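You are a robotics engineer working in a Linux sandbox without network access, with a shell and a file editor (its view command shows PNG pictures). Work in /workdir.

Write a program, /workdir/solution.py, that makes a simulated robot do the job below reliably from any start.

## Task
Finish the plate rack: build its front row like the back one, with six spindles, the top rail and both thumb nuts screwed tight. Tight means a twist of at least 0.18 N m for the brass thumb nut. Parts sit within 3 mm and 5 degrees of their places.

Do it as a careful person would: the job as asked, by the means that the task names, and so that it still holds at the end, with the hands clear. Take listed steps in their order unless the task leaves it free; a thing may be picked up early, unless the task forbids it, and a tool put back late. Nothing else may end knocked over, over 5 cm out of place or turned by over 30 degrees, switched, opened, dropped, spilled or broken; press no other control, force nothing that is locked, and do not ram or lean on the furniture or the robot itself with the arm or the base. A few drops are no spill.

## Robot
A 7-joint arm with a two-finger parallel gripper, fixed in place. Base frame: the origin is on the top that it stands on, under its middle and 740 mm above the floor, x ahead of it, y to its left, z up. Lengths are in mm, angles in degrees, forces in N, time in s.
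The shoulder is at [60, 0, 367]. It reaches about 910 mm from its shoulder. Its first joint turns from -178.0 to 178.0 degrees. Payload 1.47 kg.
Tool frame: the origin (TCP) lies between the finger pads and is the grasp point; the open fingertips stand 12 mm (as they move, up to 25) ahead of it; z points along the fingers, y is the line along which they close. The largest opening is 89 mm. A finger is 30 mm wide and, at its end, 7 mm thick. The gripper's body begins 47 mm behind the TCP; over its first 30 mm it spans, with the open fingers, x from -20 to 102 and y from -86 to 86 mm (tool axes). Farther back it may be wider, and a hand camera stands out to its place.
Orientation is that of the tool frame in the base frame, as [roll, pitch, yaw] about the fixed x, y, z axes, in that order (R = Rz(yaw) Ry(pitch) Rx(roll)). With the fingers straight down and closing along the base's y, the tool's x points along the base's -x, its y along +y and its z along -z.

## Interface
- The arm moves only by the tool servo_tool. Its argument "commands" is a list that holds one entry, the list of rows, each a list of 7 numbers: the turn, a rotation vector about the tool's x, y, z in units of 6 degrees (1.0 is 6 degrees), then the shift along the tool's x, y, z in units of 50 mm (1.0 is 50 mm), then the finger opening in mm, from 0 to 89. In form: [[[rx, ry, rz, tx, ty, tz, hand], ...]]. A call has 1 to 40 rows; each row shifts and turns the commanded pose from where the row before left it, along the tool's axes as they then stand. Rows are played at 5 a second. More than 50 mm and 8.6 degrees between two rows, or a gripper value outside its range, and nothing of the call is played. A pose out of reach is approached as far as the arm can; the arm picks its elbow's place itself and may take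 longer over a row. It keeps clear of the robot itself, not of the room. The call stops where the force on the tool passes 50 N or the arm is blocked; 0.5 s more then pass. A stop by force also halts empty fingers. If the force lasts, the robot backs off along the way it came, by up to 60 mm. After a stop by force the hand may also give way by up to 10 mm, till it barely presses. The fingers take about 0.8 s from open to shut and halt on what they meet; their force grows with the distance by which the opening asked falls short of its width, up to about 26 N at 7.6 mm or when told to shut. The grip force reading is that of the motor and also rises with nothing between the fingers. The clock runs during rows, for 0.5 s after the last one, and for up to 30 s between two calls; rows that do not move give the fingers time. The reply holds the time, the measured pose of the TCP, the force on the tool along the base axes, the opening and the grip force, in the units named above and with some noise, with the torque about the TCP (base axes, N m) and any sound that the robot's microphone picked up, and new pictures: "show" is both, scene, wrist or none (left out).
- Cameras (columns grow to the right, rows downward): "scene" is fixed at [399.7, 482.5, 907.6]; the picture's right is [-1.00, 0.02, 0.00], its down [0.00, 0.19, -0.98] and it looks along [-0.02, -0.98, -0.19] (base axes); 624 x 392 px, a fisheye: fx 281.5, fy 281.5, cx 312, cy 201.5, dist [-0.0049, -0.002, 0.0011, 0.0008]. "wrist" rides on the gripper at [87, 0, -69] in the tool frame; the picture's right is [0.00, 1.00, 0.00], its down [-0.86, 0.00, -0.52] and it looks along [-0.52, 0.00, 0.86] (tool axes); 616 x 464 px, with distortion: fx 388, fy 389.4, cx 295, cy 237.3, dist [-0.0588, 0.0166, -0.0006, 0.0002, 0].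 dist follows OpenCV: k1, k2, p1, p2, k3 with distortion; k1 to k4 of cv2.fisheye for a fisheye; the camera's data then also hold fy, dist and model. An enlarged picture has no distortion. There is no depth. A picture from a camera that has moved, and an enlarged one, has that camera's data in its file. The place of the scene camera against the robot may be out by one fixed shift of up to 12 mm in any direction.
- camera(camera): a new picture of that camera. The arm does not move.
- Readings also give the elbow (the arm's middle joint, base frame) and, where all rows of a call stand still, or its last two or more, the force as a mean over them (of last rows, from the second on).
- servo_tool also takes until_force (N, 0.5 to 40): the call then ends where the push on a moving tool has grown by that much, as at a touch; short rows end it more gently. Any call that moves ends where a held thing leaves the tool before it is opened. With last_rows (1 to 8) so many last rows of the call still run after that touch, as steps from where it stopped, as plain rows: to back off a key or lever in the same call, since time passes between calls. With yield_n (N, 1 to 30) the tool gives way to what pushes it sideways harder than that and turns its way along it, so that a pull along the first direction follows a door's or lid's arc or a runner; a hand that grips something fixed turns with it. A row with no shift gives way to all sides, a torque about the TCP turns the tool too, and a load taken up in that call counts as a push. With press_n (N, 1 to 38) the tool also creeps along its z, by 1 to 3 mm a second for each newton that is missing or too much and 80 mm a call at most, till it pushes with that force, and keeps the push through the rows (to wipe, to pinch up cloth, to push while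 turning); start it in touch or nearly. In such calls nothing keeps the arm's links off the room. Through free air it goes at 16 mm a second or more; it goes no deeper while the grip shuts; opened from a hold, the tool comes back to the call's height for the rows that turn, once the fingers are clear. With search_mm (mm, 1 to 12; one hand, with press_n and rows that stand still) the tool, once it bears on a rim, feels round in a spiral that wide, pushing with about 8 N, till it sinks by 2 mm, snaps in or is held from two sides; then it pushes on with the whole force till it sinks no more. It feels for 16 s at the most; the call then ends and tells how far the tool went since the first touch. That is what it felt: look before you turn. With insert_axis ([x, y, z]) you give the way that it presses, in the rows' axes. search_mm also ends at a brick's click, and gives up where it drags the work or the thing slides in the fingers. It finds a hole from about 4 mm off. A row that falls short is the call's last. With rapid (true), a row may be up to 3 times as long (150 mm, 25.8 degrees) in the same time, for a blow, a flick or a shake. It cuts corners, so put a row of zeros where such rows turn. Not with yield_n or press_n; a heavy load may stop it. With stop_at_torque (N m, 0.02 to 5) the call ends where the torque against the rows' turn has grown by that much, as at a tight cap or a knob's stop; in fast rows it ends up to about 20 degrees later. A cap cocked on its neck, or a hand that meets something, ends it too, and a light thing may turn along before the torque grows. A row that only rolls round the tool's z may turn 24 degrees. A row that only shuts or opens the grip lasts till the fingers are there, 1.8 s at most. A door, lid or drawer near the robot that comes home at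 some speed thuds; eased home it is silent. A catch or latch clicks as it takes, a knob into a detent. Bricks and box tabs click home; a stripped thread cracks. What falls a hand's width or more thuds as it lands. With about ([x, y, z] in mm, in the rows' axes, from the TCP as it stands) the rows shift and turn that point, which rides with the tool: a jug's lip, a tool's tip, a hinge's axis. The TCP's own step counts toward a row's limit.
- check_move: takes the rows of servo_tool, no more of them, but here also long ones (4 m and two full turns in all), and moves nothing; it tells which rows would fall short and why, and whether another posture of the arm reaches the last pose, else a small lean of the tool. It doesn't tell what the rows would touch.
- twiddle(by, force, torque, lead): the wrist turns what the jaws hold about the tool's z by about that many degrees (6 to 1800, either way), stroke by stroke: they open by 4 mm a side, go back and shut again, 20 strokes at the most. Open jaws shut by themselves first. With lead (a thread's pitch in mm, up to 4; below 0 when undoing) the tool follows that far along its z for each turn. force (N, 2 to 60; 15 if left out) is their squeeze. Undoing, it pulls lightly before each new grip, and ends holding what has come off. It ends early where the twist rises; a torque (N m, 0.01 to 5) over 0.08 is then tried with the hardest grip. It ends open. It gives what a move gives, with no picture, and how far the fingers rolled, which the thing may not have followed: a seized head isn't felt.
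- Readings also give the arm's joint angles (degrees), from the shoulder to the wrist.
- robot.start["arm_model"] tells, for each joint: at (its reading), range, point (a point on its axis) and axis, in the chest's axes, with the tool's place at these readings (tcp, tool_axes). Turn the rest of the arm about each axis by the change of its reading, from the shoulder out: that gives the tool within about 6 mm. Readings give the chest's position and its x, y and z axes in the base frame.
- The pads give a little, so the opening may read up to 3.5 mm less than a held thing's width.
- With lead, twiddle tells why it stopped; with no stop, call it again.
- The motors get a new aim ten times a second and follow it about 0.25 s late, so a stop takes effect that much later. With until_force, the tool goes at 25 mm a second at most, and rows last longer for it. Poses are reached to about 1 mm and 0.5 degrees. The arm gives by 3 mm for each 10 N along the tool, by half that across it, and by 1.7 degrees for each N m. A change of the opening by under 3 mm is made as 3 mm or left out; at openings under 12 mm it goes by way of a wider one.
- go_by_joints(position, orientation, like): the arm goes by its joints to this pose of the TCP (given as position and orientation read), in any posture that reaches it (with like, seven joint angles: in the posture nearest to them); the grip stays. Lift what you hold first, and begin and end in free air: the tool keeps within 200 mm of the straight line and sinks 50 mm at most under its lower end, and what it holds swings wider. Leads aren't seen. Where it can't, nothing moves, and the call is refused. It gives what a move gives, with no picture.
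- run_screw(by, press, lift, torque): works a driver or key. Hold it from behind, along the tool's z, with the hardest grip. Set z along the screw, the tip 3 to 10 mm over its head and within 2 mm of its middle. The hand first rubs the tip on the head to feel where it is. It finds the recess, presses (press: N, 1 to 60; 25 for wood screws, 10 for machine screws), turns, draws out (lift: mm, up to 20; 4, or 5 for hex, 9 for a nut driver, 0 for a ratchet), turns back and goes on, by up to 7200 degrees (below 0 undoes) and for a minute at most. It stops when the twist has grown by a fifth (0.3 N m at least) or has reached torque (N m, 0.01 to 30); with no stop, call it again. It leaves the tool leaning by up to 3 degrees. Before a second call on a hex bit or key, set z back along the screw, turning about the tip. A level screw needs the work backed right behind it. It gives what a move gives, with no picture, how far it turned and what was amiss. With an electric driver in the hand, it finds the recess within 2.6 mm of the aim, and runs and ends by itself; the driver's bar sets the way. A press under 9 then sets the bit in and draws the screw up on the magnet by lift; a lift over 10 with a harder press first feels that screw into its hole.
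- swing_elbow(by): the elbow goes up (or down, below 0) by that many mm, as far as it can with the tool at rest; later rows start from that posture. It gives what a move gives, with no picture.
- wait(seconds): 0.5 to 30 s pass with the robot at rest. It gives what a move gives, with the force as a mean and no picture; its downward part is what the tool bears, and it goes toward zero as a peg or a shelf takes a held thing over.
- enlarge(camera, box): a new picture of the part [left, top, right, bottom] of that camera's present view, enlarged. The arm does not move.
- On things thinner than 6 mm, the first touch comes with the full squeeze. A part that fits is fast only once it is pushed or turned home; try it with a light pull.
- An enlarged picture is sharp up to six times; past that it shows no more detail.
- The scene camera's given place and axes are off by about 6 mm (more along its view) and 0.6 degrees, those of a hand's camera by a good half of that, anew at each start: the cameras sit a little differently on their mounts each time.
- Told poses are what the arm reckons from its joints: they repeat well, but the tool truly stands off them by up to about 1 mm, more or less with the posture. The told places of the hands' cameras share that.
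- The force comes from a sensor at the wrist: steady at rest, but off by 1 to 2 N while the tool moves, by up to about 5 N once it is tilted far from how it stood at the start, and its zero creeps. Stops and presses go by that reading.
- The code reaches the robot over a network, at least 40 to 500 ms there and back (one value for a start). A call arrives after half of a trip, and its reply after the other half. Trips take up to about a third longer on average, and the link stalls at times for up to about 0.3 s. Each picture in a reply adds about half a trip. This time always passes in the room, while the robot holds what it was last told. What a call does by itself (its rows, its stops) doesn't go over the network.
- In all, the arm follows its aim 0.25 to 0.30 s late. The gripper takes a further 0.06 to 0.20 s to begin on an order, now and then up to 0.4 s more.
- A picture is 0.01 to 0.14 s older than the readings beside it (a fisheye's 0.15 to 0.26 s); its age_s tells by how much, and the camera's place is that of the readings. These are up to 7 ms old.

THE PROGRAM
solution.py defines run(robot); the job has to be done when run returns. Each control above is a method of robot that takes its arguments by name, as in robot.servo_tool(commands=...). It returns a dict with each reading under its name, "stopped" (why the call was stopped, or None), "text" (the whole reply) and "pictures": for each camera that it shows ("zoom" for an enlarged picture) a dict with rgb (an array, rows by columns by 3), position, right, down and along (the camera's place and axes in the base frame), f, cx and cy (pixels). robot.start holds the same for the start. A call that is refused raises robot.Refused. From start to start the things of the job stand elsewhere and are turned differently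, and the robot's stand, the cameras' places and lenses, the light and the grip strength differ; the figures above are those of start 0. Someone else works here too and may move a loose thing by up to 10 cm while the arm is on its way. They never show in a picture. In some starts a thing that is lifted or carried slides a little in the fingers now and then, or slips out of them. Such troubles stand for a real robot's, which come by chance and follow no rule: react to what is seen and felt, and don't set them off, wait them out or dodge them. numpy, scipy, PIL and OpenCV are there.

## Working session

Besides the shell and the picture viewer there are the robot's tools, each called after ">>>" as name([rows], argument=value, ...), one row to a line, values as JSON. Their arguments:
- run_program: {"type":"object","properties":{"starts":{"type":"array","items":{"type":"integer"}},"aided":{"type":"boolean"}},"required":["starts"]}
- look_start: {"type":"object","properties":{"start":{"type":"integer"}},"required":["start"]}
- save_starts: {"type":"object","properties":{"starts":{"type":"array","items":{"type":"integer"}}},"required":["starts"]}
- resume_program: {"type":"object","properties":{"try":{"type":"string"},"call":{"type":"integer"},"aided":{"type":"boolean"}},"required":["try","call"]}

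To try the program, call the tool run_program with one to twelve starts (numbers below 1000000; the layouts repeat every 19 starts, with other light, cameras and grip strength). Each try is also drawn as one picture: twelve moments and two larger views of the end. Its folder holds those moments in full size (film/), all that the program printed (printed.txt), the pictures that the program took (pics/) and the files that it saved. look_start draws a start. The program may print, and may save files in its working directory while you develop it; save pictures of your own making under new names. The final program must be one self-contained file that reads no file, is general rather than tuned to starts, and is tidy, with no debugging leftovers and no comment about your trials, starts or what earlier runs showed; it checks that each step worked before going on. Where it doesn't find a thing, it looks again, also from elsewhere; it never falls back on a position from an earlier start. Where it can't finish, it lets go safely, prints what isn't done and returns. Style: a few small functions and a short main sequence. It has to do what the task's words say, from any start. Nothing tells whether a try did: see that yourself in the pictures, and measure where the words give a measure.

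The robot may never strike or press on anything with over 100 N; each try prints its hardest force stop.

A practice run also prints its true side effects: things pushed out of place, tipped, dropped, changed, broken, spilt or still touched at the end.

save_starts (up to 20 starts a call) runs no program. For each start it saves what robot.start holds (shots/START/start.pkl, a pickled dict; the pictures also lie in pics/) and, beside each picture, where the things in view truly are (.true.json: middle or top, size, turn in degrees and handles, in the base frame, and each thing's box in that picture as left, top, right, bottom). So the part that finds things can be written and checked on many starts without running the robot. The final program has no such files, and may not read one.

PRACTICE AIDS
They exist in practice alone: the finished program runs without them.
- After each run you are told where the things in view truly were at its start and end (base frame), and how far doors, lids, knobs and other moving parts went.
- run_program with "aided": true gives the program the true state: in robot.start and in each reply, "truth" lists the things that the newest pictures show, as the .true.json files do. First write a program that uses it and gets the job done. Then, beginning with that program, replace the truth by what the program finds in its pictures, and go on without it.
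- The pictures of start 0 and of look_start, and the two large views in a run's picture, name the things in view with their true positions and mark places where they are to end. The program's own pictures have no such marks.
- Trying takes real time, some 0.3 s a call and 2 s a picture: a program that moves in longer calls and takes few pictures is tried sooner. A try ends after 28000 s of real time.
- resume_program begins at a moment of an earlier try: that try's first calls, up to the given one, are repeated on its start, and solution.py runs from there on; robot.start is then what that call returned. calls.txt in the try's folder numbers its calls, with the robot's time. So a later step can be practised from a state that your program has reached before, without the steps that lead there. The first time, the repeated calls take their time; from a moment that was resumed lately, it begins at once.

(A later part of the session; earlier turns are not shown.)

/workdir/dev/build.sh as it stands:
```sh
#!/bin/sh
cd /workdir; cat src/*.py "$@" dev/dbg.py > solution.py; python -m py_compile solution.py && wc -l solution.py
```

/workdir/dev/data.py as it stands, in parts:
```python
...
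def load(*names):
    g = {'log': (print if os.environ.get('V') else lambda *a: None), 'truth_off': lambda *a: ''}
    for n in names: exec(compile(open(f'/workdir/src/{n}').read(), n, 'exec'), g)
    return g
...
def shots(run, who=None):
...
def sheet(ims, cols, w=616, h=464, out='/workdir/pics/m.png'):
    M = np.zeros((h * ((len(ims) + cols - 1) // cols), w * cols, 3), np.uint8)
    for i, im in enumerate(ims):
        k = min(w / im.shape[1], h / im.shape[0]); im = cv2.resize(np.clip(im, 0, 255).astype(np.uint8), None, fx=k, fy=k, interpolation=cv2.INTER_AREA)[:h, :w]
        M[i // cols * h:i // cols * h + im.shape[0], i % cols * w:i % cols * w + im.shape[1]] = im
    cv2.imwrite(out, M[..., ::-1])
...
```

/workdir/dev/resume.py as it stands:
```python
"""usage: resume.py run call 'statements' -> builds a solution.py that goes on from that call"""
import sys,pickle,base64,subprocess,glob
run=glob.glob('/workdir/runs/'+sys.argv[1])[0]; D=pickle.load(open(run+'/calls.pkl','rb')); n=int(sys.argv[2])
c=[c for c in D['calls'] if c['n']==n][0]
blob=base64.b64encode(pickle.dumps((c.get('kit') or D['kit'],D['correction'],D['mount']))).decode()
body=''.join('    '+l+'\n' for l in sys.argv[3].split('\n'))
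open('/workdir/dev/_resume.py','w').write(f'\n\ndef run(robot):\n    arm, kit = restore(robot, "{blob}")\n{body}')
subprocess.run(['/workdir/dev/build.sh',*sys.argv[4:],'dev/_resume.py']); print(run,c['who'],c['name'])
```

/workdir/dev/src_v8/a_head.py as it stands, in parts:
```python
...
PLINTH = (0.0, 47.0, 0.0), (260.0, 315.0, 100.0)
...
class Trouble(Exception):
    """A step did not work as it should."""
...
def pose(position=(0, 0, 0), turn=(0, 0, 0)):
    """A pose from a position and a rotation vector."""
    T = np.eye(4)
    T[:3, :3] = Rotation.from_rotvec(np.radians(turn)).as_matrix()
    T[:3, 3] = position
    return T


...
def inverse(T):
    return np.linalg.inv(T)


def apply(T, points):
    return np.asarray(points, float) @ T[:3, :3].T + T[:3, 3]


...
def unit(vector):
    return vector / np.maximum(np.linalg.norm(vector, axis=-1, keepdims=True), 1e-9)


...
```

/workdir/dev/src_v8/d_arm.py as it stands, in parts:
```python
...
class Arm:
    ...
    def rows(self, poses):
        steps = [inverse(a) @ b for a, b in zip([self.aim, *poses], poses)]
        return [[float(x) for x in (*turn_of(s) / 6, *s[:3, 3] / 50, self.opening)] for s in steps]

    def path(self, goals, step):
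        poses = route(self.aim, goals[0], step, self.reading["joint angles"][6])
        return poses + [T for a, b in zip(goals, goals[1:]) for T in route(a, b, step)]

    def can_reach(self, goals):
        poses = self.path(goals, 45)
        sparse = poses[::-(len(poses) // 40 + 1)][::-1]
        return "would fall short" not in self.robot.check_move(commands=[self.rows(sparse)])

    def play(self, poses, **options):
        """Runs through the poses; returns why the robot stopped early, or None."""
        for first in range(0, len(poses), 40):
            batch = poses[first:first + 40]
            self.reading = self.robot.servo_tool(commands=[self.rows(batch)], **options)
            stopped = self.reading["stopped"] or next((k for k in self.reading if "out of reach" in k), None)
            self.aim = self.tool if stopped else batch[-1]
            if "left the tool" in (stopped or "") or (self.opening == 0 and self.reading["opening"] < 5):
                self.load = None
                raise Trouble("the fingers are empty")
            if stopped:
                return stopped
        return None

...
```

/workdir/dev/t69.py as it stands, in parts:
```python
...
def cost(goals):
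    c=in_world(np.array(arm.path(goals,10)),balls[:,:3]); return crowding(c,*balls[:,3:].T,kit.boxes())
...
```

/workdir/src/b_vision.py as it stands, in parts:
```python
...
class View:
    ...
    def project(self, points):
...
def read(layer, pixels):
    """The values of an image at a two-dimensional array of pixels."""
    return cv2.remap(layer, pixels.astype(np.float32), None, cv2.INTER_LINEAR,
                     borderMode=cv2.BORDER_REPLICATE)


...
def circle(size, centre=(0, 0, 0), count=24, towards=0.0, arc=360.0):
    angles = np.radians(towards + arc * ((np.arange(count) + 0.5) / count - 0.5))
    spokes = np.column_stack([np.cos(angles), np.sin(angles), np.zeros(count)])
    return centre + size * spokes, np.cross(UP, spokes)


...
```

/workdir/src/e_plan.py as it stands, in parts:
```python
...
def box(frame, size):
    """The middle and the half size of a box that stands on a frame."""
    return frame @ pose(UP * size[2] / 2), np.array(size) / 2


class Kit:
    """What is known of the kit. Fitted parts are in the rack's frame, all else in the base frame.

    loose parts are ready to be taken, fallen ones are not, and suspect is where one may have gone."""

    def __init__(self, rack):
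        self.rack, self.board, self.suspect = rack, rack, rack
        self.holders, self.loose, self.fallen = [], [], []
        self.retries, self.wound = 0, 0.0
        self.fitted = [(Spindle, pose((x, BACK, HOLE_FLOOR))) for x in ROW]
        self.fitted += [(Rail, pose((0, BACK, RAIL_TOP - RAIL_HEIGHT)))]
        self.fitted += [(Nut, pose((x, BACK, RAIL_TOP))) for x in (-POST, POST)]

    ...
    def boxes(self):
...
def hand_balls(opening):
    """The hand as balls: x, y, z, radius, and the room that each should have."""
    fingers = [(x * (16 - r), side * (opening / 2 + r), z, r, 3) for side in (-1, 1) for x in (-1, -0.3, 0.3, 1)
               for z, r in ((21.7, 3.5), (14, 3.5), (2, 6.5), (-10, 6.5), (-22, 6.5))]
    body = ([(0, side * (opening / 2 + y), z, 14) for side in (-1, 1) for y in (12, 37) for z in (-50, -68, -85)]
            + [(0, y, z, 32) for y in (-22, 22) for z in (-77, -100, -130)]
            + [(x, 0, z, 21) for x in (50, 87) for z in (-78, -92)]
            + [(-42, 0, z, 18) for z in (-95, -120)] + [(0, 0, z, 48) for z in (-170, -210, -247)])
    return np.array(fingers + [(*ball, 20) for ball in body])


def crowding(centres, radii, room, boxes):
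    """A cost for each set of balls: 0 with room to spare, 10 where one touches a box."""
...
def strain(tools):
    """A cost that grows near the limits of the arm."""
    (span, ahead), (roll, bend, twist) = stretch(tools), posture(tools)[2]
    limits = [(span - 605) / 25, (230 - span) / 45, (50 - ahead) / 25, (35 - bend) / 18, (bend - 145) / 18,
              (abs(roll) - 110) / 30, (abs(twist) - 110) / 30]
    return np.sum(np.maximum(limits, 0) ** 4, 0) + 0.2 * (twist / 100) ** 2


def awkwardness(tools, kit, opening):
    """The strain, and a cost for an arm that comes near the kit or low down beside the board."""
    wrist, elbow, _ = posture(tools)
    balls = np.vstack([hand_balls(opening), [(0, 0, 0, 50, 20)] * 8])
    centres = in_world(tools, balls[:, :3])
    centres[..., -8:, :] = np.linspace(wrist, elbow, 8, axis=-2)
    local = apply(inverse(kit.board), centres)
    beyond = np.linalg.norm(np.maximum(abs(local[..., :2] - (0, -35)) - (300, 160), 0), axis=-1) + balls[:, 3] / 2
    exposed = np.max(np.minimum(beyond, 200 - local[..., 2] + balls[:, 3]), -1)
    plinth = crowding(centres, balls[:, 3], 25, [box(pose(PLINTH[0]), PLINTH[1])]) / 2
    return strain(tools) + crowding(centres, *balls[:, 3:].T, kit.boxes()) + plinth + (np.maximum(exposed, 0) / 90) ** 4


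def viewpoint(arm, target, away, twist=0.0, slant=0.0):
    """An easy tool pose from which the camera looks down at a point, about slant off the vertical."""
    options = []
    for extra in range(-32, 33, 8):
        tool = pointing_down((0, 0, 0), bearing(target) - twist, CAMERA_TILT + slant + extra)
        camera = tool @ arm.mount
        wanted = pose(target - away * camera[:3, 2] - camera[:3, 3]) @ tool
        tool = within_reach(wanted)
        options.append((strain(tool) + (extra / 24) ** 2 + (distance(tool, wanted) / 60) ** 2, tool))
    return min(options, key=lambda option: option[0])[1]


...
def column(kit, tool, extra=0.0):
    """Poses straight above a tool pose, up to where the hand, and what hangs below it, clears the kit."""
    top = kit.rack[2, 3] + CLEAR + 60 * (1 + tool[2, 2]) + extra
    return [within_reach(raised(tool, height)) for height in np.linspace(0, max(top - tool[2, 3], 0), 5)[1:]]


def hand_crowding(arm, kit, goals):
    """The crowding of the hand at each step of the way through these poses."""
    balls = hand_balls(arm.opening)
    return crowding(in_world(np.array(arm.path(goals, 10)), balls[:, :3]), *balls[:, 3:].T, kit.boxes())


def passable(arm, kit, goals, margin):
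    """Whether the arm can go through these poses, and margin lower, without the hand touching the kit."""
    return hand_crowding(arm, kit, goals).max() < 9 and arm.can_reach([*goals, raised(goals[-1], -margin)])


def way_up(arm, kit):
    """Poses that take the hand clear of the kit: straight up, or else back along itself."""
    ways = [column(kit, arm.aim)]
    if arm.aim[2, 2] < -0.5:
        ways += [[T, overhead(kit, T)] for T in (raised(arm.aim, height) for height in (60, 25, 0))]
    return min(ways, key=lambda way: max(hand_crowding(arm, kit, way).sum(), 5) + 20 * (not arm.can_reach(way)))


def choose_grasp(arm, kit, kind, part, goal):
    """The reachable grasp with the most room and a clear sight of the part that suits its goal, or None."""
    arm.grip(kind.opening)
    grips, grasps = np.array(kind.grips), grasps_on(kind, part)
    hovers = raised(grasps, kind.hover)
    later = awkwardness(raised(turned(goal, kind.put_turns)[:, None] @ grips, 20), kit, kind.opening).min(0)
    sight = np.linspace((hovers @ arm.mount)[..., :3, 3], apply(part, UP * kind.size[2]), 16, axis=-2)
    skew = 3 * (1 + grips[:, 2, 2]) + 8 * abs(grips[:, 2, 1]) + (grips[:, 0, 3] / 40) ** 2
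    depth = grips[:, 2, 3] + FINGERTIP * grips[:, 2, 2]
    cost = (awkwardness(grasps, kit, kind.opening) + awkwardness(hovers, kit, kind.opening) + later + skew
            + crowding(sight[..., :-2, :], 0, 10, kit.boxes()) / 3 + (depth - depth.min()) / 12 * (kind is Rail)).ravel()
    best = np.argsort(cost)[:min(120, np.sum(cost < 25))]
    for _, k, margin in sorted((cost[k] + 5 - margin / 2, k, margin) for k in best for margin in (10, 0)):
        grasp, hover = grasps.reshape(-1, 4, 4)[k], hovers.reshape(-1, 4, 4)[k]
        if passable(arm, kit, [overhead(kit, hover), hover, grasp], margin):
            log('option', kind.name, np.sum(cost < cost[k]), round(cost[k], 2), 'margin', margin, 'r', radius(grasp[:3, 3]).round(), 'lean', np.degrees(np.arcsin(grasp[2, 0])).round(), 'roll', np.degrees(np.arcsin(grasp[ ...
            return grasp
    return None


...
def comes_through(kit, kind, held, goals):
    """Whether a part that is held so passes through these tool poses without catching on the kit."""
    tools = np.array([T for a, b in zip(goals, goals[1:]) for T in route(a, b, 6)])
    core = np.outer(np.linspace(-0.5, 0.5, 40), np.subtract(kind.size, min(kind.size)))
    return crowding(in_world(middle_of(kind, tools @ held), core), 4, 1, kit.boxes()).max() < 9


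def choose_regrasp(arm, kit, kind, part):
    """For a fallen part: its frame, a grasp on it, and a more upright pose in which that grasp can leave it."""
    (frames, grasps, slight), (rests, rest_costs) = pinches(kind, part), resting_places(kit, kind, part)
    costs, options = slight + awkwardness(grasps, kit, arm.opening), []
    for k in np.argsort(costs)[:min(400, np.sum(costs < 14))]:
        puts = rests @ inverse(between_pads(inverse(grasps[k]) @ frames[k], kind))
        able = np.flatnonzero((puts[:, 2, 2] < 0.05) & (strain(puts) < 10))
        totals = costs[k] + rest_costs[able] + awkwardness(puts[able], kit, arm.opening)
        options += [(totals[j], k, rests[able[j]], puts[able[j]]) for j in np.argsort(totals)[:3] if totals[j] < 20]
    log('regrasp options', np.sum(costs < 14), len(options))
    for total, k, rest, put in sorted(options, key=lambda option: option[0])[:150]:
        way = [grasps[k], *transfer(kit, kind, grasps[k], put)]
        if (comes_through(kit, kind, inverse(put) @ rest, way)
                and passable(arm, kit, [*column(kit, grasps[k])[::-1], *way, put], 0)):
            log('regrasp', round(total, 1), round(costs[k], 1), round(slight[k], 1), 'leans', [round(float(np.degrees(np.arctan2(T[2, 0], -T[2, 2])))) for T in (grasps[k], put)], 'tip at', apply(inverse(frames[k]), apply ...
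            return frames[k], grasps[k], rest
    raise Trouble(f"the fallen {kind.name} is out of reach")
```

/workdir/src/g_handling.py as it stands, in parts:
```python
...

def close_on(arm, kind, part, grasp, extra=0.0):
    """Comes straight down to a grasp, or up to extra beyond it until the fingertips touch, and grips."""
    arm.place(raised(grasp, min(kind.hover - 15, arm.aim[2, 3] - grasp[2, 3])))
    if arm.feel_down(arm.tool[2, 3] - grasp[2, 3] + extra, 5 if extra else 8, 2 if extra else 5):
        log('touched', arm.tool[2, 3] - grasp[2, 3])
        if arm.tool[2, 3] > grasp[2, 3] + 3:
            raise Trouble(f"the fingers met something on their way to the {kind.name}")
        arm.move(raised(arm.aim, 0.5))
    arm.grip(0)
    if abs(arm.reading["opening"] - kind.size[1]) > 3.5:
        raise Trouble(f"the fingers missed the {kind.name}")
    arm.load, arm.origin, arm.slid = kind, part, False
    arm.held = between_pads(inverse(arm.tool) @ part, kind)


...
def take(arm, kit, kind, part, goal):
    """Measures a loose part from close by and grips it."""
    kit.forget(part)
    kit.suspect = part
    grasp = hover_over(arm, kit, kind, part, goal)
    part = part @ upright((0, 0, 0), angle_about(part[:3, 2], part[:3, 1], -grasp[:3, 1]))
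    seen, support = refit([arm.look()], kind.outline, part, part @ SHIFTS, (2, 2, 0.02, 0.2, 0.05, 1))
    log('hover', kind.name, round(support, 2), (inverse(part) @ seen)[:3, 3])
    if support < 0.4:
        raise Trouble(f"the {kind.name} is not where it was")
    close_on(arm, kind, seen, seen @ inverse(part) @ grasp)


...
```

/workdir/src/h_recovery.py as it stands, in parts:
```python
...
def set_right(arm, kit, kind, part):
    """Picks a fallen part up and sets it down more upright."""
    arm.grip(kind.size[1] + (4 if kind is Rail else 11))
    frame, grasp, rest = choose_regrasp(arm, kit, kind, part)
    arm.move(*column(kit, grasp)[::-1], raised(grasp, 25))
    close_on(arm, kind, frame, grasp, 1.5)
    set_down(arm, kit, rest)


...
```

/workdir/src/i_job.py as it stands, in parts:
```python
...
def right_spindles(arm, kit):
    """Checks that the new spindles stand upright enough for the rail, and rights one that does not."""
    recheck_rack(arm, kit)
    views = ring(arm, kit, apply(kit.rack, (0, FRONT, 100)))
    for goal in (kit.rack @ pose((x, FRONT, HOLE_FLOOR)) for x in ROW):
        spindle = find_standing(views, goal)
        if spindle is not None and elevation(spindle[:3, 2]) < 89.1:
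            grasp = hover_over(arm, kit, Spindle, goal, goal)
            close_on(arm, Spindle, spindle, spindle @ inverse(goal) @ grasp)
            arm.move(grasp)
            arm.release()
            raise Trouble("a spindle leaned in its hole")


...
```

```bash
cd /workdir; cut -c1-260 runs/049_start160/log.txt | head -60
```

```text
[8 677s] recheck marks 6
[8 677s] recheck 6 0.02 [-0.2 -0.2  0. ] [ 0.  0. -0.]
[22 696s] search thumb nut [ 243. -143.    0.] 4 [[155.0, -118.0, 9.0], [158.0, -118.0, 17.0], [154.0, -118.0, 2.0], [151.0, -120.0, -5.0]]
[37 717s] fallen thumb nut 0.84 0.84 tilt 1.2 true-seen [-0.2  0.7  0.2] tilt 0
[39 722s] option thumb nut 0 3.73 margin 10 r 185.0 lean -24.0 roll -0.0 at [0. 0. 8.] span 206.0 [61. 24.  2.]
[41 724s] option thumb nut 0 3.73 margin 10 r 185.0 lean -24.0 roll -0.0 at [0. 0. 8.] span 206.0 [61. 24.  2.]
[45 730s] hover thumb nut 0.96 [-0.3 -0.   0. ]
[51 739s] touched 6.97322341673086
[51 739s] TROUBLE the fingers met something on their way to the thumb nut [ 167. -118.   38.] [('rail', [-0.0, -60.0, 169.0], 0, 0), ('nut', [-147.0, -60.0, 186.0], 35, 0), ('nut', [156.0, -118.0, 8.0], 0, 0)]
[58 747s] recheck marks 6
[58 747s] recheck 6 0.02 [-0.2 -0.   0. ] [0. 0. 0.]
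[60 749s] recheck marks 6
[60 749s] recheck 6 0.01 [ 0.1 -0.1 -0. ] [ 0.  0. -0.]
[72 764s] search thumb nut [ 156. -118.    0.] 4 [[156.0, -118.0, 9.0], [156.0, -117.0, 17.0], [156.0, -120.0, 2.0], [158.0, -115.0, 25.0]]
[86 783s] fallen thumb nut 0.85 0.85 tilt 1.0 true-seen [-0.3  0.7  0. ] tilt 0
[88 789s] option thumb nut 0 3.74 margin 10 r 185.0 lean -24.0 roll -0.0 at [0. 0. 8.] span 206.0 [61. 24.  2.]
[90 790s] option thumb nut 0 3.74 margin 10 r 185.0 lean -24.0 roll -0.0 at [0. 0. 8.] span 206.0 [61. 24.  2.]
[94 796s] hover thumb nut 0.96 [-0.2 -0.1  0. ]
[97 802s] touched 6.877117101945629
[97 802s] TROUBLE the fingers met something on their way to the thumb nut [ 166. -119.   38.] [('rail', [-0.0, -60.0, 169.0], 0, 0), ('nut', [-147.0, -60.0, 186.0], 35, 0), ('nut', [156.0, -118.0, 8.0], 0, 0)]
[104 810s] recheck marks 6
[104 810s] recheck 6 0.03 [-0.2 -0.1 -0. ] [0. 0. 0.]
[106 812s] recheck marks 6
[106 812s] recheck 6 0.04 [ 0.1 -0.  -0. ] [0. 0. 0.]
[118 826s] search thumb nut [ 156. -118.    0.] 4 [[156.0, -118.0, 9.0], [157.0, -117.0, 17.0], [156.0, -120.0, 2.0], [158.0, -115.0, 25.0]]
[132 846s] fallen thumb nut 0.68 0.68 tilt 1.3 true-seen [-0.3  0.7 -0.1] tilt 0
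[134 851s] option thumb nut 0 3.68 margin 10 r 185.0 lean -24.0 roll -0.0 at [ 0. -0.  8.] span 206.0 [61. 24.  2.]
[136 853s] option thumb nut 0 3.68 margin 10 r 185.0 lean -24.0 roll -0.0 at [ 0. -0.  8.] span 206.0 [61. 24.  2.]
[140 858s] hover thumb nut 0.96 [-0.4 -0.2  0. ]
[143 864s] touched 6.558288612558059
[143 864s] TROUBLE the fingers met something on their way to the thumb nut [ 167. -118.   38.] [('rail', [-0.0, -60.0, 169.0], 0, 0), ('nut', [-147.0, -60.0, 186.0], 35, 0), ('nut', [156.0, -118.0, 8.0], 0, 0)]
[150 872s] recheck marks 6
[150 872s] recheck 6 0.04 [ 0.4 -0.2 -0. ] [ 0.  0. -0.]
[152 874s] recheck marks 6
[152 874s] recheck 6 0.04 [-0.1  0.2 -0. ] [0. 0. 0.]
[164 889s] search thumb nut [ 156. -118.    0.] 4 [[156.0, -118.0, 9.0], [156.0, -117.0, 17.0], [156.0, -120.0, 2.0], [158.0, -115.0, 25.0]]
[178 909s] fallen thumb nut 0.73 0.71 tilt 2.3 true-seen [-0.3  0.6  0.1] tilt 0
[180 914s] option thumb nut 0 3.78 margin 10 r 185.0 lean -24.0 roll -0.0 at [-0. -0.  8.] span 206.0 [61. 24.  2.]
[182 916s] option thumb nut 0 3.78 margin 10 r 185.0 lean -24.0 roll -0.0 at [-0. -0.  8.] span 206.0 [61. 24.  2.]
[186 921s] hover thumb nut 0.96 [-0.3  0.   0. ]
[192 931s] touched 6.889246410821748
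[192 931s] TROUBLE the fingers met something on their way to the thumb nut [ 167. -118.   38.] [('rail', [-0.0, -60.0, 169.0], 0, 0), ('nut', [-147.0, -60.0, 186.0], 35, 0), ('nut', [155.0, -118.0, 8.0], 0, 0)]
[199 939s] recheck marks 6
[199 939s] recheck 6 0.02 [-0.2  0.2  0. ] [ 0.  0. -0.]
[201 941s] recheck marks 6
[201 941s] recheck 6 0.03 [ 0.4  0.1 -0. ] [ 0.  0. -0.]
[213 956s] search thumb nut [ 156. -118.    0.] 4 [[156.0, -118.0, 9.0], [156.0, -117.0, 17.0], [156.0, -120.0, 2.0], [158.0, -115.0, 25.0]]
[227 976s] fallen thumb nut 0.8 0.79 tilt 1.3 true-seen [-0.4 -0.3 -0.2] tilt 0
[229 981s] option thumb nut 0 3.79 margin 10 r 185.0 lean -24.0 roll -0.0 at [-0.  0.  8.] span 206.0 [61. 25.  2.]
[231 983s] option thumb nut 0 3.79 margin 10 r 185.0 lean -24.0 roll -0.0 at [-0.  0.  8.] span 206.0 [61. 25.  2.]
[235 988s] hover thumb nut 0.96 [-0.1  0.1  0. ]
[241 998s] touched 6.534080418176671
[241 998s] TROUBLE the fingers met something on their way to the thumb nut [ 167. -118.   38.] [('rail', [-1.0, -60.0, 169.0], 0, 0), ('nut', [-148.0, -60.0, 186.0], 35, 0), ('nut', [156.0, -119.0, 8.0], 0, 0)]
[248 1006s] recheck marks 6
[248 1006s] recheck 6 0.03 [-0.2 -0.2  0. ] [0. 0. 0.]
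[250 1008s] recheck marks 6
[250 1008s] recheck 6 0.03 [-0.   0.1 -0. ] [ 0.  0. -0.]
[262 1023s] search thumb nut [ 156. -118.    0.] 4 [[156.0, -118.0, 9.0], [156.0, -117.0, 17.0], [156.0, -121.0, 2.0], [158.0, -115.0, 25.0]]
[277 1043s] fallen thumb nut 0.79 0.79 tilt 1.4 true-seen [-0.4 -0.3  0.1] tilt 0
[279 1049s] option thumb nut 0 3.71 margin 10 r 185.0 lean -24.0 roll -0.0 at [0. 0. 8.] span 206.0 [61. 24.  2.]
```

```bash
cd /workdir; export OMP_NUM_THREADS=1; cat > dev/t72.py <<'E'
import sys; sys.path.insert(0,'dev')
from data import *
S={s.n:s for s in shots('runs/046_start151')}; ims=[]
for n in (260,398):
    s=S[n]; v=s.load(); o=s.r['opening']/2; k=3
    im=cv2.resize(np.clip(255*(v.rgb/255)**0.55,0,255).astype(np.uint8),None,fx=k,fy=k,interpolation=cv2.INTER_CUBIC)
    for side in (1,):
        for y in (0,7,13,19):
            P=np.array([(15,side*(o+y),z) for z in np.arange(-30,26,5.)])
            for p,q in zip((v.project(apply(s.tool,P))+.5)*k,P):
                cv2.circle(im,tuple(int(a) for a in p),3,(255,0,0) if q[2]%10==0 else (0,255,0),-1)
                if y==19 and q[2]%10==0: cv2.putText(im,str(int(q[2])),(int(p[0])+6,int(p[1])),0,.6,(255,255,0),2)
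    ims.append(im[800:,750:1550])
sheet(ims,2,w=800,h=592)
E
rm -f pics/m.png; python dev/t72.py
```

```text
(no output)
```

View /workdir/pics/m.png

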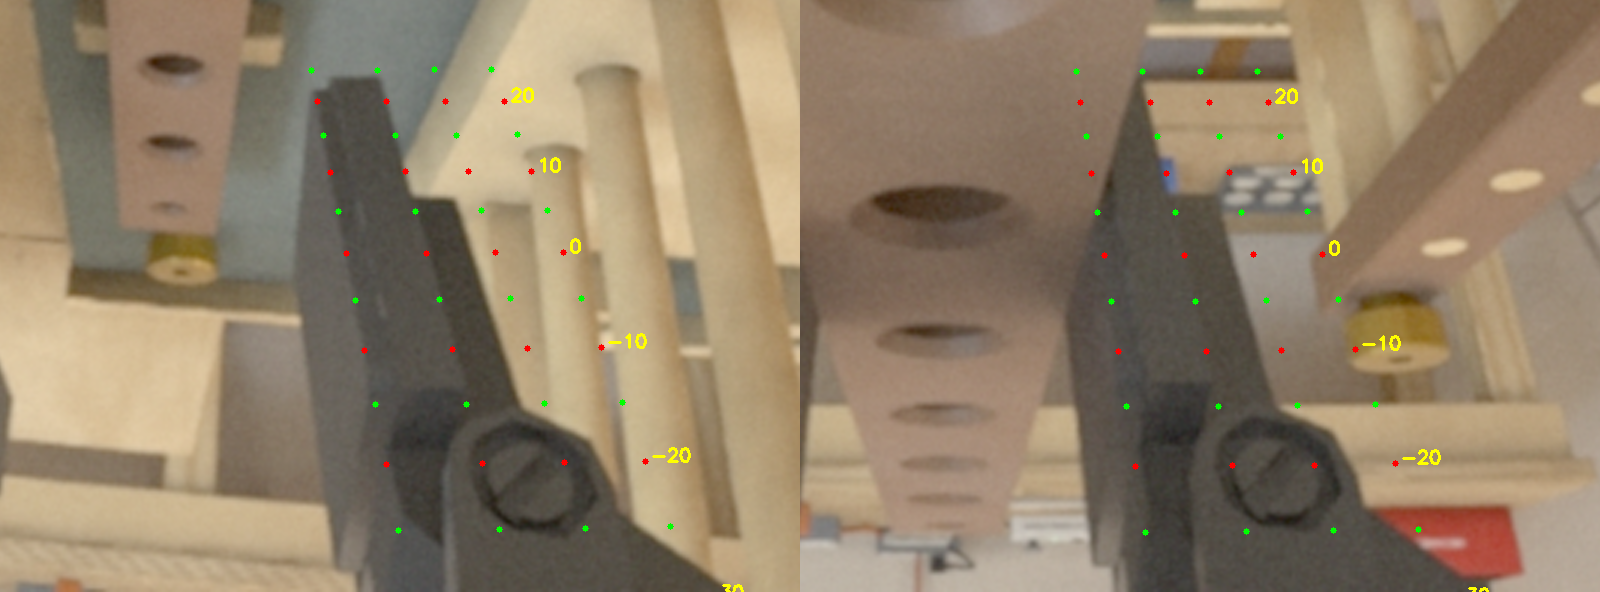

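```bash
cd /workdir; export OMP_NUM_THREADS=1; python - <<'E'
p='src/e_plan.py'; s=open(p).read()
s=s.replace('''    fingers = [(x * (16 - r), side * (opening / 2 + r), z, r, 3) for side in (-1, 1) for x in (-1, -0.3, 0.3, 1)
               for z, r in ((21.7, 3.5), (14, 3.5), (2, 6.5), (-10, 6.5), (-22, 6.5))]
''','''    profile = ((12.5, 3.5, 21.7, 3.5), (12.5, 3.5, 14, 3.5), (7, 11, 10.5, 3), (9.5, 6.5, 2, 6.5),
               (9.5, 6.5, -10, 6.5), (9, 9, -22, 7), (6, 17, -35, 10))
    fingers = [(share * x, side * (opening / 2 + y), z, r, 3)
               for x, y, z, r in profile for side in (-1, 1) for share in (-1, -0.3, 0.3, 1)]
''')
s=s.replace('''    loose parts are ready to be taken, fallen ones are not, and suspect is where one may have gone."""''','''    loose parts are ready to be taken, fallen ones are not, and suspect is where one may have gone.
    blocked are the grasps that the hand did not get down to."""''')
s=s.replace("self.holders, self.loose, self.fallen = [], [], []","self.holders, self.loose, self.fallen, self.blocked = [], [], [], []")
old=s[s.index('    plinth = crowding(centres'):s.index('def viewpoint(')]
new='''    plinth = crowding(centres, balls[:, 3], 25, [box(pose(PLINTH[0]), PLINTH[1])]) / 2
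    repeats = sum(np.max(abs(centres - apply(T, balls[:, :3]))[..., :-8, :], (-1, -2)) < 30 for T in kit.blocked)
    return (strain(tools) + crowding(centres, *balls[:, 3:].T, kit.boxes()) + plinth + 12 * repeats
            + (np.maximum(exposed, 0) / 90) ** 4)


'''
s=s.replace(old,new)
open(p,'w').write(s)
p='src/g_handling.py'; s=open(p).read()
s=s.replace("def close_on(arm, kind, part, grasp, extra=0.0):","def close_on(arm, kit, kind, part, grasp, extra=0.0):")
s=s.replace('''            raise Trouble(f"the fingers met something on their way to the {kind.name}")''','''            kit.blocked.append(grasp)
            raise Trouble(f"the hand did not get down to the {kind.name}")''')
s=s.replace("close_on(arm, kind, seen","close_on(arm, kit, kind, seen")
open(p,'w').write(s)
p='src/h_recovery.py'; s=open(p).read()
s=s.replace("close_on(arm, kind, frame","close_on(arm, kit, kind, frame")
open(p,'w').write(s)
p='src/i_job.py'; s=open(p).read()
s=s.replace("close_on(arm, Spindle,","close_on(arm, kit, Spindle,")
open(p,'w').write(s)
E
grep -n "close_on" src/*.py dev/exp_*.py | cut -c1-140; python dev/resume.py '046_start160' 351 'kit.suspect=arm.tool
arm.opening=0
let_go(arm, kit)
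persist(arm, kit, put_on_top, Nut, pose((POST, FRONT, STUD_TIP - NUT_LEAD_IN)))
log("AFTER", odd_things())'
```

```text
src/g_handling.py:18:def close_on(arm, kit, kind, part, grasp, extra=0.0):
src/g_handling.py:55:    close_on(arm, kit, kind, seen, seen @ inverse(part) @ grasp)
src/h_recovery.py:55:    close_on(arm, kit, kind, frame, grasp, 1.5)
src/i_job.py:33:            close_on(arm, kit, Spindle, spindle, spindle @ inverse(goal) @ grasp)
dev/exp_slid.py:3:_close_on, _watch = close_on, watch_spindle
dev/exp_slid.py:7:def close_on(arm, kind, part, grasp, extra=0.0):
dev/exp_slid.py:10:    _close_on(arm, kind, part, raised(grasp, s), extra)
1776 solution.py
/workdir/runs/046_start160 ['play', 'grip', 'close_on', 'take', 'put_on_top', 'persist'] servo_tool
```

>>> resume_program(try="046_start160", call=351, aided=true)

```text
start 160: the program ran to its end; ended at 887 s after 139 calls; force stops 0; side effects: none; picture: runs/050_start160/film.png
truly, at the start (base frame, mm): plate rack middle [350.0, 112.0, 111.0], turned -89.0 degrees; maple spindle middle [272.0, 351.0, 100.0], turned -89.0 degrees; maple spindle middle [342.0, 352.0, 100.0], turned -89.0 degrees; maple spindle middle [412.0, 353.0, 100.0], turned -89.0 degrees; maple spindle middle [279.0, -129.0, 100.0], turned -89.0 degrees; maple spindle middle [349.0, -128.0, 100.0], turned -89.0 degrees; maple spindle middle [419.0, -127.0, 100.0], turned -89.0 degrees; walnut top rail middle [195.0, 109.0, 33.0], turned -89.0 degrees; brass thumb nut middle [182.0, 330.0, 22.0], turned -5.0 degrees; brass thumb nut middle [204.0, -131.0, 22.0], turned -89.0 degrees; plate rack kit board middle [315.0, 111.0, 19.0], turned -89.0 degrees
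truly, at the end (base frame, mm): plate rack middle [346.0, 114.0, 111.0], turned -90.0 degrees; maple spindle middle [286.0, 177.0, 104.0], turned -120.0 degrees; maple spindle middle [286.0, 135.0, 104.0], turned -97.0 degrees; maple spindle middle [287.0, 219.0, 104.0], turned -90.0 degrees; maple spindle middle [286.0, 51.0, 104.0], turned -30.0 degrees; maple spindle middle [286.0, 93.0, 104.0], turned -30.0 degrees; maple spindle middle [286.0, 9.0, 104.0], turned -31.0 degrees; walnut top rail middle [286.0, 114.0, 183.0], turned -90.0 degrees; brass thumb nut middle [287.0, 261.0, 200.0], turned -55.0 degrees; brass thumb nut middle [286.0, -33.0, 206.0], turned 16.0 degrees; plate rack kit board middle [315.0, 111.0, 19.0], turned -89.0 degrees
Trouble: the hand did not get down to the thumb nut.
end 137 886.9
```

```bash
cd /workdir; cut -c1-260 $(ls -d runs/*_start160 | tail -1)/log.txt | head -40
```

```text
[8 677s] recheck marks 6
[8 677s] recheck 6 0.02 [-0.1 -0.4  0. ] [ 0.  0. -0.]
[22 696s] search thumb nut [ 243. -142.    0.] 4 [[158.0, -118.0, 17.0], [156.0, -118.0, 9.0], [153.0, -118.0, 2.0], [150.0, -119.0, -5.0]]
[36 716s] fallen thumb nut 0.74 0.71 tilt 1.6 true-seen [-0.7  0.9 -0.5] tilt 0
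[38 722s] option thumb nut 0 13.05 margin 10 r 182.0 lean -24.0 roll -0.0 at [0. 0. 8.] span 200.0 [78. 24.  1.]
[40 724s] option thumb nut 0 13.05 margin 10 r 182.0 lean -24.0 roll -0.0 at [0. 0. 8.] span 200.0 [78. 24.  1.]
[44 729s] hover thumb nut 0.94 [ 0.3 -0.6  0. ]
[47 735s] touched 3.851220230316031
[47 735s] TROUBLE the hand did not get down to the thumb nut [ 167. -121.   36.] [('rail', [-0.0, -60.0, 169.0], 0, 0), ('nut', [-147.0, -60.0, 186.0], 35, 0), ('nut', [156.0, -118.0, 8.0], 0, 0)]
[54 744s] recheck marks 6
[54 744s] recheck 6 0.01 [-0.1  0.3  0. ] [0. 0. 0.]
[56 746s] recheck marks 6
[56 746s] recheck 6 0.03 [-0.  0.  0.] [ 0.  0. -0.]
[69 762s] search thumb nut [ 157. -118.    0.] 4 [[157.0, -118.0, 9.0], [157.0, -116.0, 17.0], [157.0, -121.0, 2.0], [158.0, -115.0, 25.0]]
[84 783s] fallen thumb nut 0.76 0.72 tilt 1.6 true-seen [-0.6  0.8 -0.2] tilt 0
[86 790s] regrasp options 201 589
[87 790s] regrasp 8.2 7.9 5.7 leans [-45, -45] tip at [-9.2  0.9 15.4] rest [ 248.2 -150.9   -0. ] 0 [-0. 56.  0.]
[100 843s] lowered thumb nut True 1.5 [0.0, 0.1, 0.5]
[108 848s] option thumb nut 0 0.35 margin 10 r 210.0 lean -24.0 roll 0.0 at [0. 0. 8.] span 245.0 [-20.  29.  -4.]
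[112 855s] hover thumb nut 0.94 [-0.  -0.1  0. ]
[122 872s] held thumb nut 0.78 [-0.3 -0.1  0. ] [ 0.   0.4 -0. ] true-seen [ 1.4 -0.2  0.4] tilt 0
[123 872s] socket 0.87 [-6.6  6.3  0. ]
[129 882s] lowered thumb nut True -0.2 [0.0, 0.0, 0.5]
[132 884s] confirm thumb nut 0.96 [ 0.4 -0.   0.1] true-seen [ 0.4 -0.1  0.3] tilt 0
[137 887s] AFTER [('rail', [-4.0, -64.0, 169.0], -1, 0), ('nut', [-151.0, -60.0, 186.0], 34, 0), ('nut', [143.0, -67.0, 192.0], 105, 0)]
```

```bash
cd /workdir; export OMP_NUM_THREADS=1; python - <<'E'
import pickle,numpy as np
D=pickle.load(open('runs/050_start160/calls.pkl','rb'))
for c in D['calls']:
    if 86<=c['n']<=113 or c['n'] in (46,47,48,49,50,51,52):
        r=c['r']
        if 'position' in r: print(c['n'],c['who'][1:3],r.get('time_s'),r.get('position'),r.get('orientation'),r.get('ft_force'),r.get('opening'),np.round(r.get('joint angles')),[(t['centre'],t['yaw']) for t in r.get('truth',[]) if t['name'] in('plate rack',)])
E
```

```text
46 ['move', 'place'] 731.8 [231.7, -57.8, 90.5] [-179.8, 24.2, -107.5] [0.4, 0.3, 0.1] 42.0 [ 15. -15. -57. 179.  28.  21.  40.] [([350.0, 111.0, 111.0], -89.0)]
47 ['feel_down', 'close_on'] 734.8 [232.1, -58.1, 49.5] [179.8, 24.2, -107.6] [0.5, 0.3, 0.4] 42.4 [ 34.  20. -58. 169.  86.  41.  -1.] [([350.0, 111.0, 111.0], -89.0)]
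52 ['move', 'rise'] 738.3 [211.5, -122.0, 258.8] [-180.0, 24.2, -107.6] [0.3, 0.1, -0.3] 42.0 [-27. -48. -32. 164.  -3.  72.  62.] [([350.0, 111.0, 111.0], -89.0)]
86 ['grip', 'set_right'] 789.6 [225.2, -159.2, 258.3] [-179.8, 2.0, -105.2] [0.2, 0.1, 0.0] 36.4 [-22. -51. -23. 166. -18.  64.  76.] [([350.0, 111.0, 111.0], -89.0)]
88 ['move', 'set_right'] 813.3 [233.2, -57.2, 72.0] [166.2, 44.3, -137.6] [-0.1, 0.1, 0.3] 36.4 [  52.  -29. -122.  170.   22.   27.   42.] [([350.0, 111.0, 111.0], -89.0)]
89 ['move', 'place'] 814.6 [233.0, -57.0, 72.0] [166.2, 44.3, -137.6] [-0.2, 0.0, 0.3] 36.4 [  51.  -29. -122.  170.   22.   27.   42.] [([350.0, 111.0, 111.0], -89.0)]
90 ['move', 'place'] 815.9 [233.0, -57.0, 72.0] [166.2, 44.3, -137.6] [-0.2, 0.0, 0.3] 36.4 [  51.  -29. -122.  170.   22.   27.   42.] [([350.0, 111.0, 111.0], -89.0)]
91 ['move', 'place'] 817.2 [234.1, -57.3, 71.7] [166.2, 44.3, -137.6] [0.0, 0.0, 0.3] 36.4 [  52.  -29. -122.  170.   22.   27.   42.] [([350.0, 111.0, 111.0], -89.0)]
92 ['move', 'place'] 818.5 [232.9, -57.0, 72.8] [166.2, 44.3, -137.6] [0.3, 0.0, 0.1] 36.4 [  51.  -29. -122.  170.   22.   27.   42.] [([350.0, 111.0, 111.0], -89.0)]
93 ['move', 'place'] 819.8 [234.0, -57.1, 72.5] [166.2, 44.3, -137.6] [0.2, 0.2, 0.1] 36.4 [  51.  -29. -122.  170.   22.   27.   42.] [([350.0, 111.0, 111.0], -89.0)]
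94 ['feel_down', 'close_on'] 823.2 [233.2, -57.3, 46.7] [166.3, 44.4, -137.5] [-0.9, -0.1, 2.5] 36.0 [  60.  -36. -133.  168.   19.   21.   41.] [([350.0, 111.0, 111.0], -89.0)]
95 ['grip', 'close_on'] 824.7 [233.5, -56.7, 45.9] [166.3, 44.4, -137.5] [0.1, 0.0, 0.3] 25.2 [  60.  -36. -133.  168.   19.   21.   41.] [([350.0, 111.0, 111.0], -89.0)]
96 ['move', 'set_down'] 833.4 [210.0, -144.7, 106.6] [179.9, 45.3, -44.5] [0.0, -0.2, -0.4] 25.2 [  72.  -38. -120.  140.  -30.   74.   27.] [([346.0, 114.0, 111.0], -90.0)]
97 ['move', 'set_down'] 834.5 [209.8, -144.7, 107.0] [180.0, 45.3, -44.5] [-0.1, -0.3, -0.4] 25.2 [  72.  -38. -120.  140.  -30.   74.   27.] [([346.0, 114.0, 111.0], -90.0)]
98 ['move', 'place'] 836.2 [209.6, -145.1, 73.8] [179.9, 45.3, -44.5] [0.2, -0.1, -0.3] 25.2 [  76.  -43. -126.  139.  -34.   70.   30.] [([346.0, 114.0, 111.0], -90.0)]
99 ['move', 'place'] 837.5 [210.6, -145.9, 74.0] [180.0, 45.3, -44.5] [0.2, -0.2, -0.6] 25.2 [  77.  -43. -126.  138.  -34.   71.   30.] [([346.0, 114.0, 111.0], -90.0)]
100 ['feel_down', 'lower_into'] 842.7 [210.9, -145.6, 47.0] [180.0, 45.3, -44.5] [0.0, 0.1, 0.5] 25.2 [  80.  -47. -131.  137.  -38.   68.   32.] [([346.0, 114.0, 111.0], -90.0)]
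101 ['grip', 'release'] 844.1 [210.9, -145.6, 46.9] [180.0, 45.3, -44.5] [0.1, 0.0, 0.1] 39.2 [  80.  -47. -131.  137.  -38.   68.   32.] [([346.0, 114.0, 111.0], -90.0)]
106 ['move', 'rise'] 847.4 [210.3, -145.9, 276.4] [180.0, 45.3, -44.5] [0.0, 0.0, 0.1] 39.2 [ 34. -26. -74. 136. -13.  98.  21.] [([346.0, 114.0, 111.0], -90.0)]
107 ['grip', 'choose_grasp'] 848.5 [210.3, -146.0, 276.4] [180.0, 45.3, -44.5] [0.0, 0.0, 0.0] 42.4 [ 34. -26. -74. 136. -13.  98.  21.] [([346.0, 114.0, 111.0], -90.0)]
109 ['move', 'hover_over'] 851.2 [280.8, -159.4, 259.1] [179.9, 24.0, -13.7] [0.2, -0.1, 0.0] 42.4 [ 39. -33. -63. 140. -29.  84.  10.] [([346.0, 114.0, 111.0], -90.0)]
110 ['hover_over', 'take'] 852.6 [280.6, -159.3, 258.9] [179.9, 24.0, -13.7] [0.2, 0.0, -0.1] 42.4 [  3. -17. -32. 142. -14.  77.  -6.] [([346.0, 114.0, 111.0], -90.0)]
111 ['move', 'hover_over'] 854.7 [214.2, -143.6, 105.1] [-180.0, 23.8, -13.8] [0.2, 0.0, 0.0] 42.4 [  1.  -1. -37. 162. -14.  42. -10.] [([346.0, 114.0, 111.0], -90.0)]
113 ['move', 'place'] 856.2 [214.0, -143.6, 89.8] [-180.0, 23.8, -13.8] [0.4, 0.0, 0.1] 42.4 [  1.   4. -37. 162. -10.  38. -12.] [([346.0, 114.0, 111.0], -90.0)]
```

```bash
cd /workdir; export OMP_NUM_THREADS=1; python dev/resume.py '046_start151' 251 'persist(arm, kit, put_on_top, Rail, pose((0, FRONT, RAIL_TOP - RAIL_HEIGHT)))
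log("AFTER", odd_things())'
```

```text
1773 solution.py
/workdir/runs/046_start151 ['play', 'move', 'rise', 'persist'] servo_tool
```

>>> resume_program(try="046_start151", call=251, aided=true)

```text
start 151: the program ran to its end; ended at 410 s after 76 calls; force stops 0; side effects: none; picture: runs/051_start151/film.png
truly, at the start (base frame, mm): plate rack middle [344.0, 158.0, 111.0], turned -89.0 degrees; maple spindle middle [267.0, 397.0, 100.0], turned -89.0 degrees; maple spindle middle [337.0, 398.0, 100.0], turned -89.0 degrees; maple spindle middle [407.0, 399.0, 100.0], turned -89.0 degrees; maple spindle middle [271.0, -83.0, 100.0], turned -89.0 degrees; maple spindle middle [341.0, -82.0, 100.0], turned -89.0 degrees; maple spindle middle [411.0, -81.0, 100.0], turned -89.0 degrees; walnut top rail middle [189.0, 157.0, 33.0], turned -89.0 degrees; brass thumb nut middle [198.0, 412.0, 22.0], turned 54.0 degrees; brass thumb nut middle [196.0, -83.0, 22.0], turned -89.0 degrees; plate rack kit board middle [309.0, 158.0, 19.0], turned -89.0 degrees; cup hinge middle [520.0, 535.0, 22.0], turned -95.0 degrees; cup hinge middle [570.0, 533.0, 22.0], turned -88.0 degrees; cup hinge middle [517.0, 608.0, 22.0], turned -92.0 degrees; cup hinge middle [622.0, 537.0, 22.0], turned -87.0 degrees; cup hinge middle [569.0, 611.0, 22.0], turned -89.0 degrees
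truly, at the end (base frame, mm): plate rack middle [344.0, 158.0, 111.0], turned -89.0 degrees; maple spindle middle [283.0, 220.0, 104.0], turned -104.0 degrees; maple spindle middle [283.0, 178.0, 104.0], turned -103.0 degrees; maple spindle middle [283.0, 262.0, 104.0], turned -90.0 degrees; maple spindle middle [284.0, 94.0, 104.0], turned -47.0 degrees; maple spindle middle [284.0, 136.0, 104.0], turned -46.0 degrees; maple spindle middle [285.0, 52.0, 104.0], turned -30.0 degrees; walnut top rail middle [284.0, 156.0, 183.0], turned -89.0 degrees; brass thumb nut middle [198.0, 412.0, 22.0], turned 54.0 degrees; brass thumb nut middle [196.0, -83.0, 22.0], turned -89.0 degrees; plate rack kit board middle [309.0, 158.0, 19.0], turned -89.0 degrees
Trouble: the hand did not get down to the top rail.
end 74 409.8
```

```bash
cd /workdir; cut -c1-260 $(ls -d runs/*_start151 | tail -1)/log.txt | head -40
```

```text
[2 306s] recheck marks 6
[2 306s] recheck 6 0.05 [-0.  -0.2 -0. ] [0. 0. 0.]
[4 308s] option top rail 0 3.09 margin 10 r 245.0 lean -24.0 roll 0.0 at [-42.   0.  -1.] span 276.0 [-20.  32.  -7.]
[7 314s] hover top rail 0.79 [-0.6  0.4 -0. ]
[11 320s]   ! servo_tool ['play', 'feel_down', 'close_on']  {'out of reach, approached as far as the arm can': "row 10 (row 10: the arm would meet the robot's body; short by 5.0 mm and 0.0 degrees)"} [188.2, 208.2, 68.8] 35.5 [75.5, 12.7, -10.1, 154.9, -14.1, 
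[11 320s] touched 23.77482076689347
[11 320s] TROUBLE the hand did not get down to the top rail [ -53. -155.   56.] [('rail', [-1.0, -155.0, 20.0], 0, 0), ('nut', [-256.0, -142.0, 9.0], 143, 0), ('nut', [239.0, -151.0, 9.0], 0, 0)]
[18 327s] recheck marks 6
[18 327s] recheck 6 0.02 [ 0.1  0.2 -0. ] [ 0.  0. -0.]
[20 328s] recheck marks 6
[20 328s] recheck 6 0.01 [ 0.1  0.  -0. ] [ 0.  0. -0.]
[33 343s] search top rail [  -1. -155.    0.] 4 [[-2.0, -153.0, 33.0], [-1.0, -155.0, 25.0], [-1.0, -156.0, 17.0], [-3.0, -158.0, 9.0]]
[45 366s] fallen top rail 0.86 0.86 tilt 0.2 true-seen [0.3 0.4 0.9] tilt 0
[48 371s] option top rail 1 6.48 margin 10 r 247.0 lean -24.0 roll -8.0 at [-42.   1.  13.] span 287.0 [ -8.  37. -24.]
[51 373s] option top rail 1 6.48 margin 10 r 247.0 lean -24.0 roll -8.0 at [-42.   1.  13.] span 287.0 [ -8.  37. -24.]
[54 380s] hover top rail 0.79 [-0.   0.1 -0. ]
[60 391s] held top rail 0.47 [-0.  -0.4  0. ] [-0.   0.3  0.7] true-seen [0.2 0.1 0.7] tilt 3
[66 404s] lowered top rail True 0.6 [0.2, 0.0, 1.1]
[69 408s] confirm top rail 0.54 [-0.2  0.4  0.2] true-seen [ 0.4 -1.3  0.9] tilt 0
[74 410s] AFTER [('rail', [1.0, -60.0, 170.0], 0, 0), ('nut', [-256.0, -142.0, 9.0], 143, 0), ('nut', [239.0, -151.0, 9.0], 0, 0)]
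```

```bash
cd /workdir; export OMP_NUM_THREADS=1; python - <<'E'
p='src/d_arm.py'; s=open(p).read()
old=s[s.index('    def can_reach('):s.index('    def play(')]
new='''    def can_reach(self, goals):
        poses = self.path(goals, 8)
        sparse = poses[:-12][::-(len(poses) // 28 + 1)][::-1] + poses[-12:]
        return "would fall short" not in self.robot.check_move(commands=[self.rows(sparse)])

'''
s=s.replace(old,new); open(p,'w').write(s)
p='src/e_plan.py'; s=open(p).read()
old=s[s.index('def passable('):s.index('def way_up(')]
new='''def passable(arm, kit, goals, margin=0):
    """Whether the hand clears the kit on its way through these poses, and the robot's body by a margin."""
    inwards = unit((PLINTH[0] - goals[-1][:3, 3]) * (1, 1, 0))
    return (hand_crowding(arm, kit, goals).max() < 9
            and all(arm.can_reach([pose(shift * inwards) @ T for T in goals]) for shift in {0, margin}))


'''
s=s.replace(old,new)
s=s.replace("sorted((cost[k] + 5 - margin / 2, k, margin) for k in best for margin in (10, 0))","sorted((cost[k] - 1.5 * margin, k, margin) for k in best for margin in (4, 0))")
s=s.replace('''        if (comes_through(kit, kind, inverse(put) @ rest, way)
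                and passable(arm, kit, [*column(kit, grasps[k])[::-1], *way, put], 0)):
''','''        down = [*column(kit, grasps[k])[::-1], grasps[k]]
        if (comes_through(kit, kind, inverse(put) @ rest, way)
                and passable(arm, kit, [*down, *way[1:], put]) and passable(arm, kit, down, 2)):
''')
open(p,'w').write(s)
E
python dev/resume.py '046_start151' 251 'persist(arm, kit, put_on_top, Rail, pose((0, FRONT, RAIL_TOP - RAIL_HEIGHT)))
log("AFTER", odd_things())'
```

```text
1776 solution.py
/workdir/runs/046_start151 ['play', 'move', 'rise', 'persist'] servo_tool
```

>>> resume_program(try="046_start151", call=251, aided=true)

```text
start 151: the program ran to its end; ended at 339 s after 34 calls; force stops 0; side effects: none; picture: runs/052_start151/film.png
truly, at the start (base frame, mm): plate rack middle [344.0, 158.0, 111.0], turned -89.0 degrees; maple spindle middle [267.0, 397.0, 100.0], turned -89.0 degrees; maple spindle middle [337.0, 398.0, 100.0], turned -89.0 degrees; maple spindle middle [407.0, 399.0, 100.0], turned -89.0 degrees; maple spindle middle [271.0, -83.0, 100.0], turned -89.0 degrees; maple spindle middle [341.0, -82.0, 100.0], turned -89.0 degrees; maple spindle middle [411.0, -81.0, 100.0], turned -89.0 degrees; walnut top rail middle [189.0, 157.0, 33.0], turned -89.0 degrees; brass thumb nut middle [198.0, 412.0, 22.0], turned 54.0 degrees; brass thumb nut middle [196.0, -83.0, 22.0], turned -89.0 degrees; plate rack kit board middle [309.0, 158.0, 19.0], turned -89.0 degrees; cup hinge middle [520.0, 535.0, 22.0], turned -95.0 degrees; cup hinge middle [570.0, 533.0, 22.0], turned -88.0 degrees; cup hinge middle [517.0, 608.0, 22.0], turned -92.0 degrees; cup hinge middle [622.0, 537.0, 22.0], turned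 -87.0 degrees; cup hinge middle [569.0, 611.0, 22.0], turned -89.0 degrees
truly, at the end (base frame, mm): plate rack middle [344.0, 158.0, 111.0], turned -89.0 degrees; maple spindle middle [283.0, 220.0, 104.0], turned -104.0 degrees; maple spindle middle [283.0, 178.0, 104.0], turned -103.0 degrees; maple spindle middle [282.0, 262.0, 104.0], turned -90.0 degrees; maple spindle middle [284.0, 94.0, 104.0], turned -47.0 degrees; maple spindle middle [284.0, 136.0, 104.0], turned -46.0 degrees; maple spindle middle [285.0, 52.0, 104.0], turned -30.0 degrees; walnut top rail middle [283.0, 156.0, 183.0], turned -89.0 degrees; brass thumb nut middle [198.0, 412.0, 22.0], turned 54.0 degrees; brass thumb nut middle [196.0, -83.0, 22.0], turned -89.0 degrees; plate rack kit board middle [309.0, 158.0, 19.0], turned -89.0 degrees
end 32 339.1
```

```bash
cd /workdir; cut -c1-260 $(ls -d runs/*_start151 | tail -1)/log.txt | head -40
```

```text
[2 306s] recheck marks 6
[2 306s] recheck 6 0.05 [-0.1 -0.  -0. ] [ 0.  0. -0.]
[13 308s] option top rail 5 6.64 margin 4 r 247.0 lean -24.0 roll -8.0 at [-42.   1.  13.] span 287.0 [ -8.  37. -24.]
[16 314s] hover top rail 0.79 [-0.7  0.1  0. ]
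[22 326s] held top rail 0.49 [ 1.2 -0.5 -0. ] [-0.  -0.   0.7] true-seen [ 0.1 -0.2  0.1] tilt 3
[24 334s] lowered top rail True 0.6 [-0.5, 0.0, 1.0]
[27 337s] confirm top rail 0.54 [-0.5  0.7  0.1] true-seen [-0.3 -1.8  1. ] tilt 0
[32 339s] AFTER [('rail', [1.0, -61.0, 170.0], 0, 0), ('nut', [-256.0, -142.0, 9.0], 143, 0), ('nut', [239.0, -151.0, 9.0], 0, 0)]
```

```bash
cd /workdir; dev/build.sh
```

```text
1770 solution.py
```

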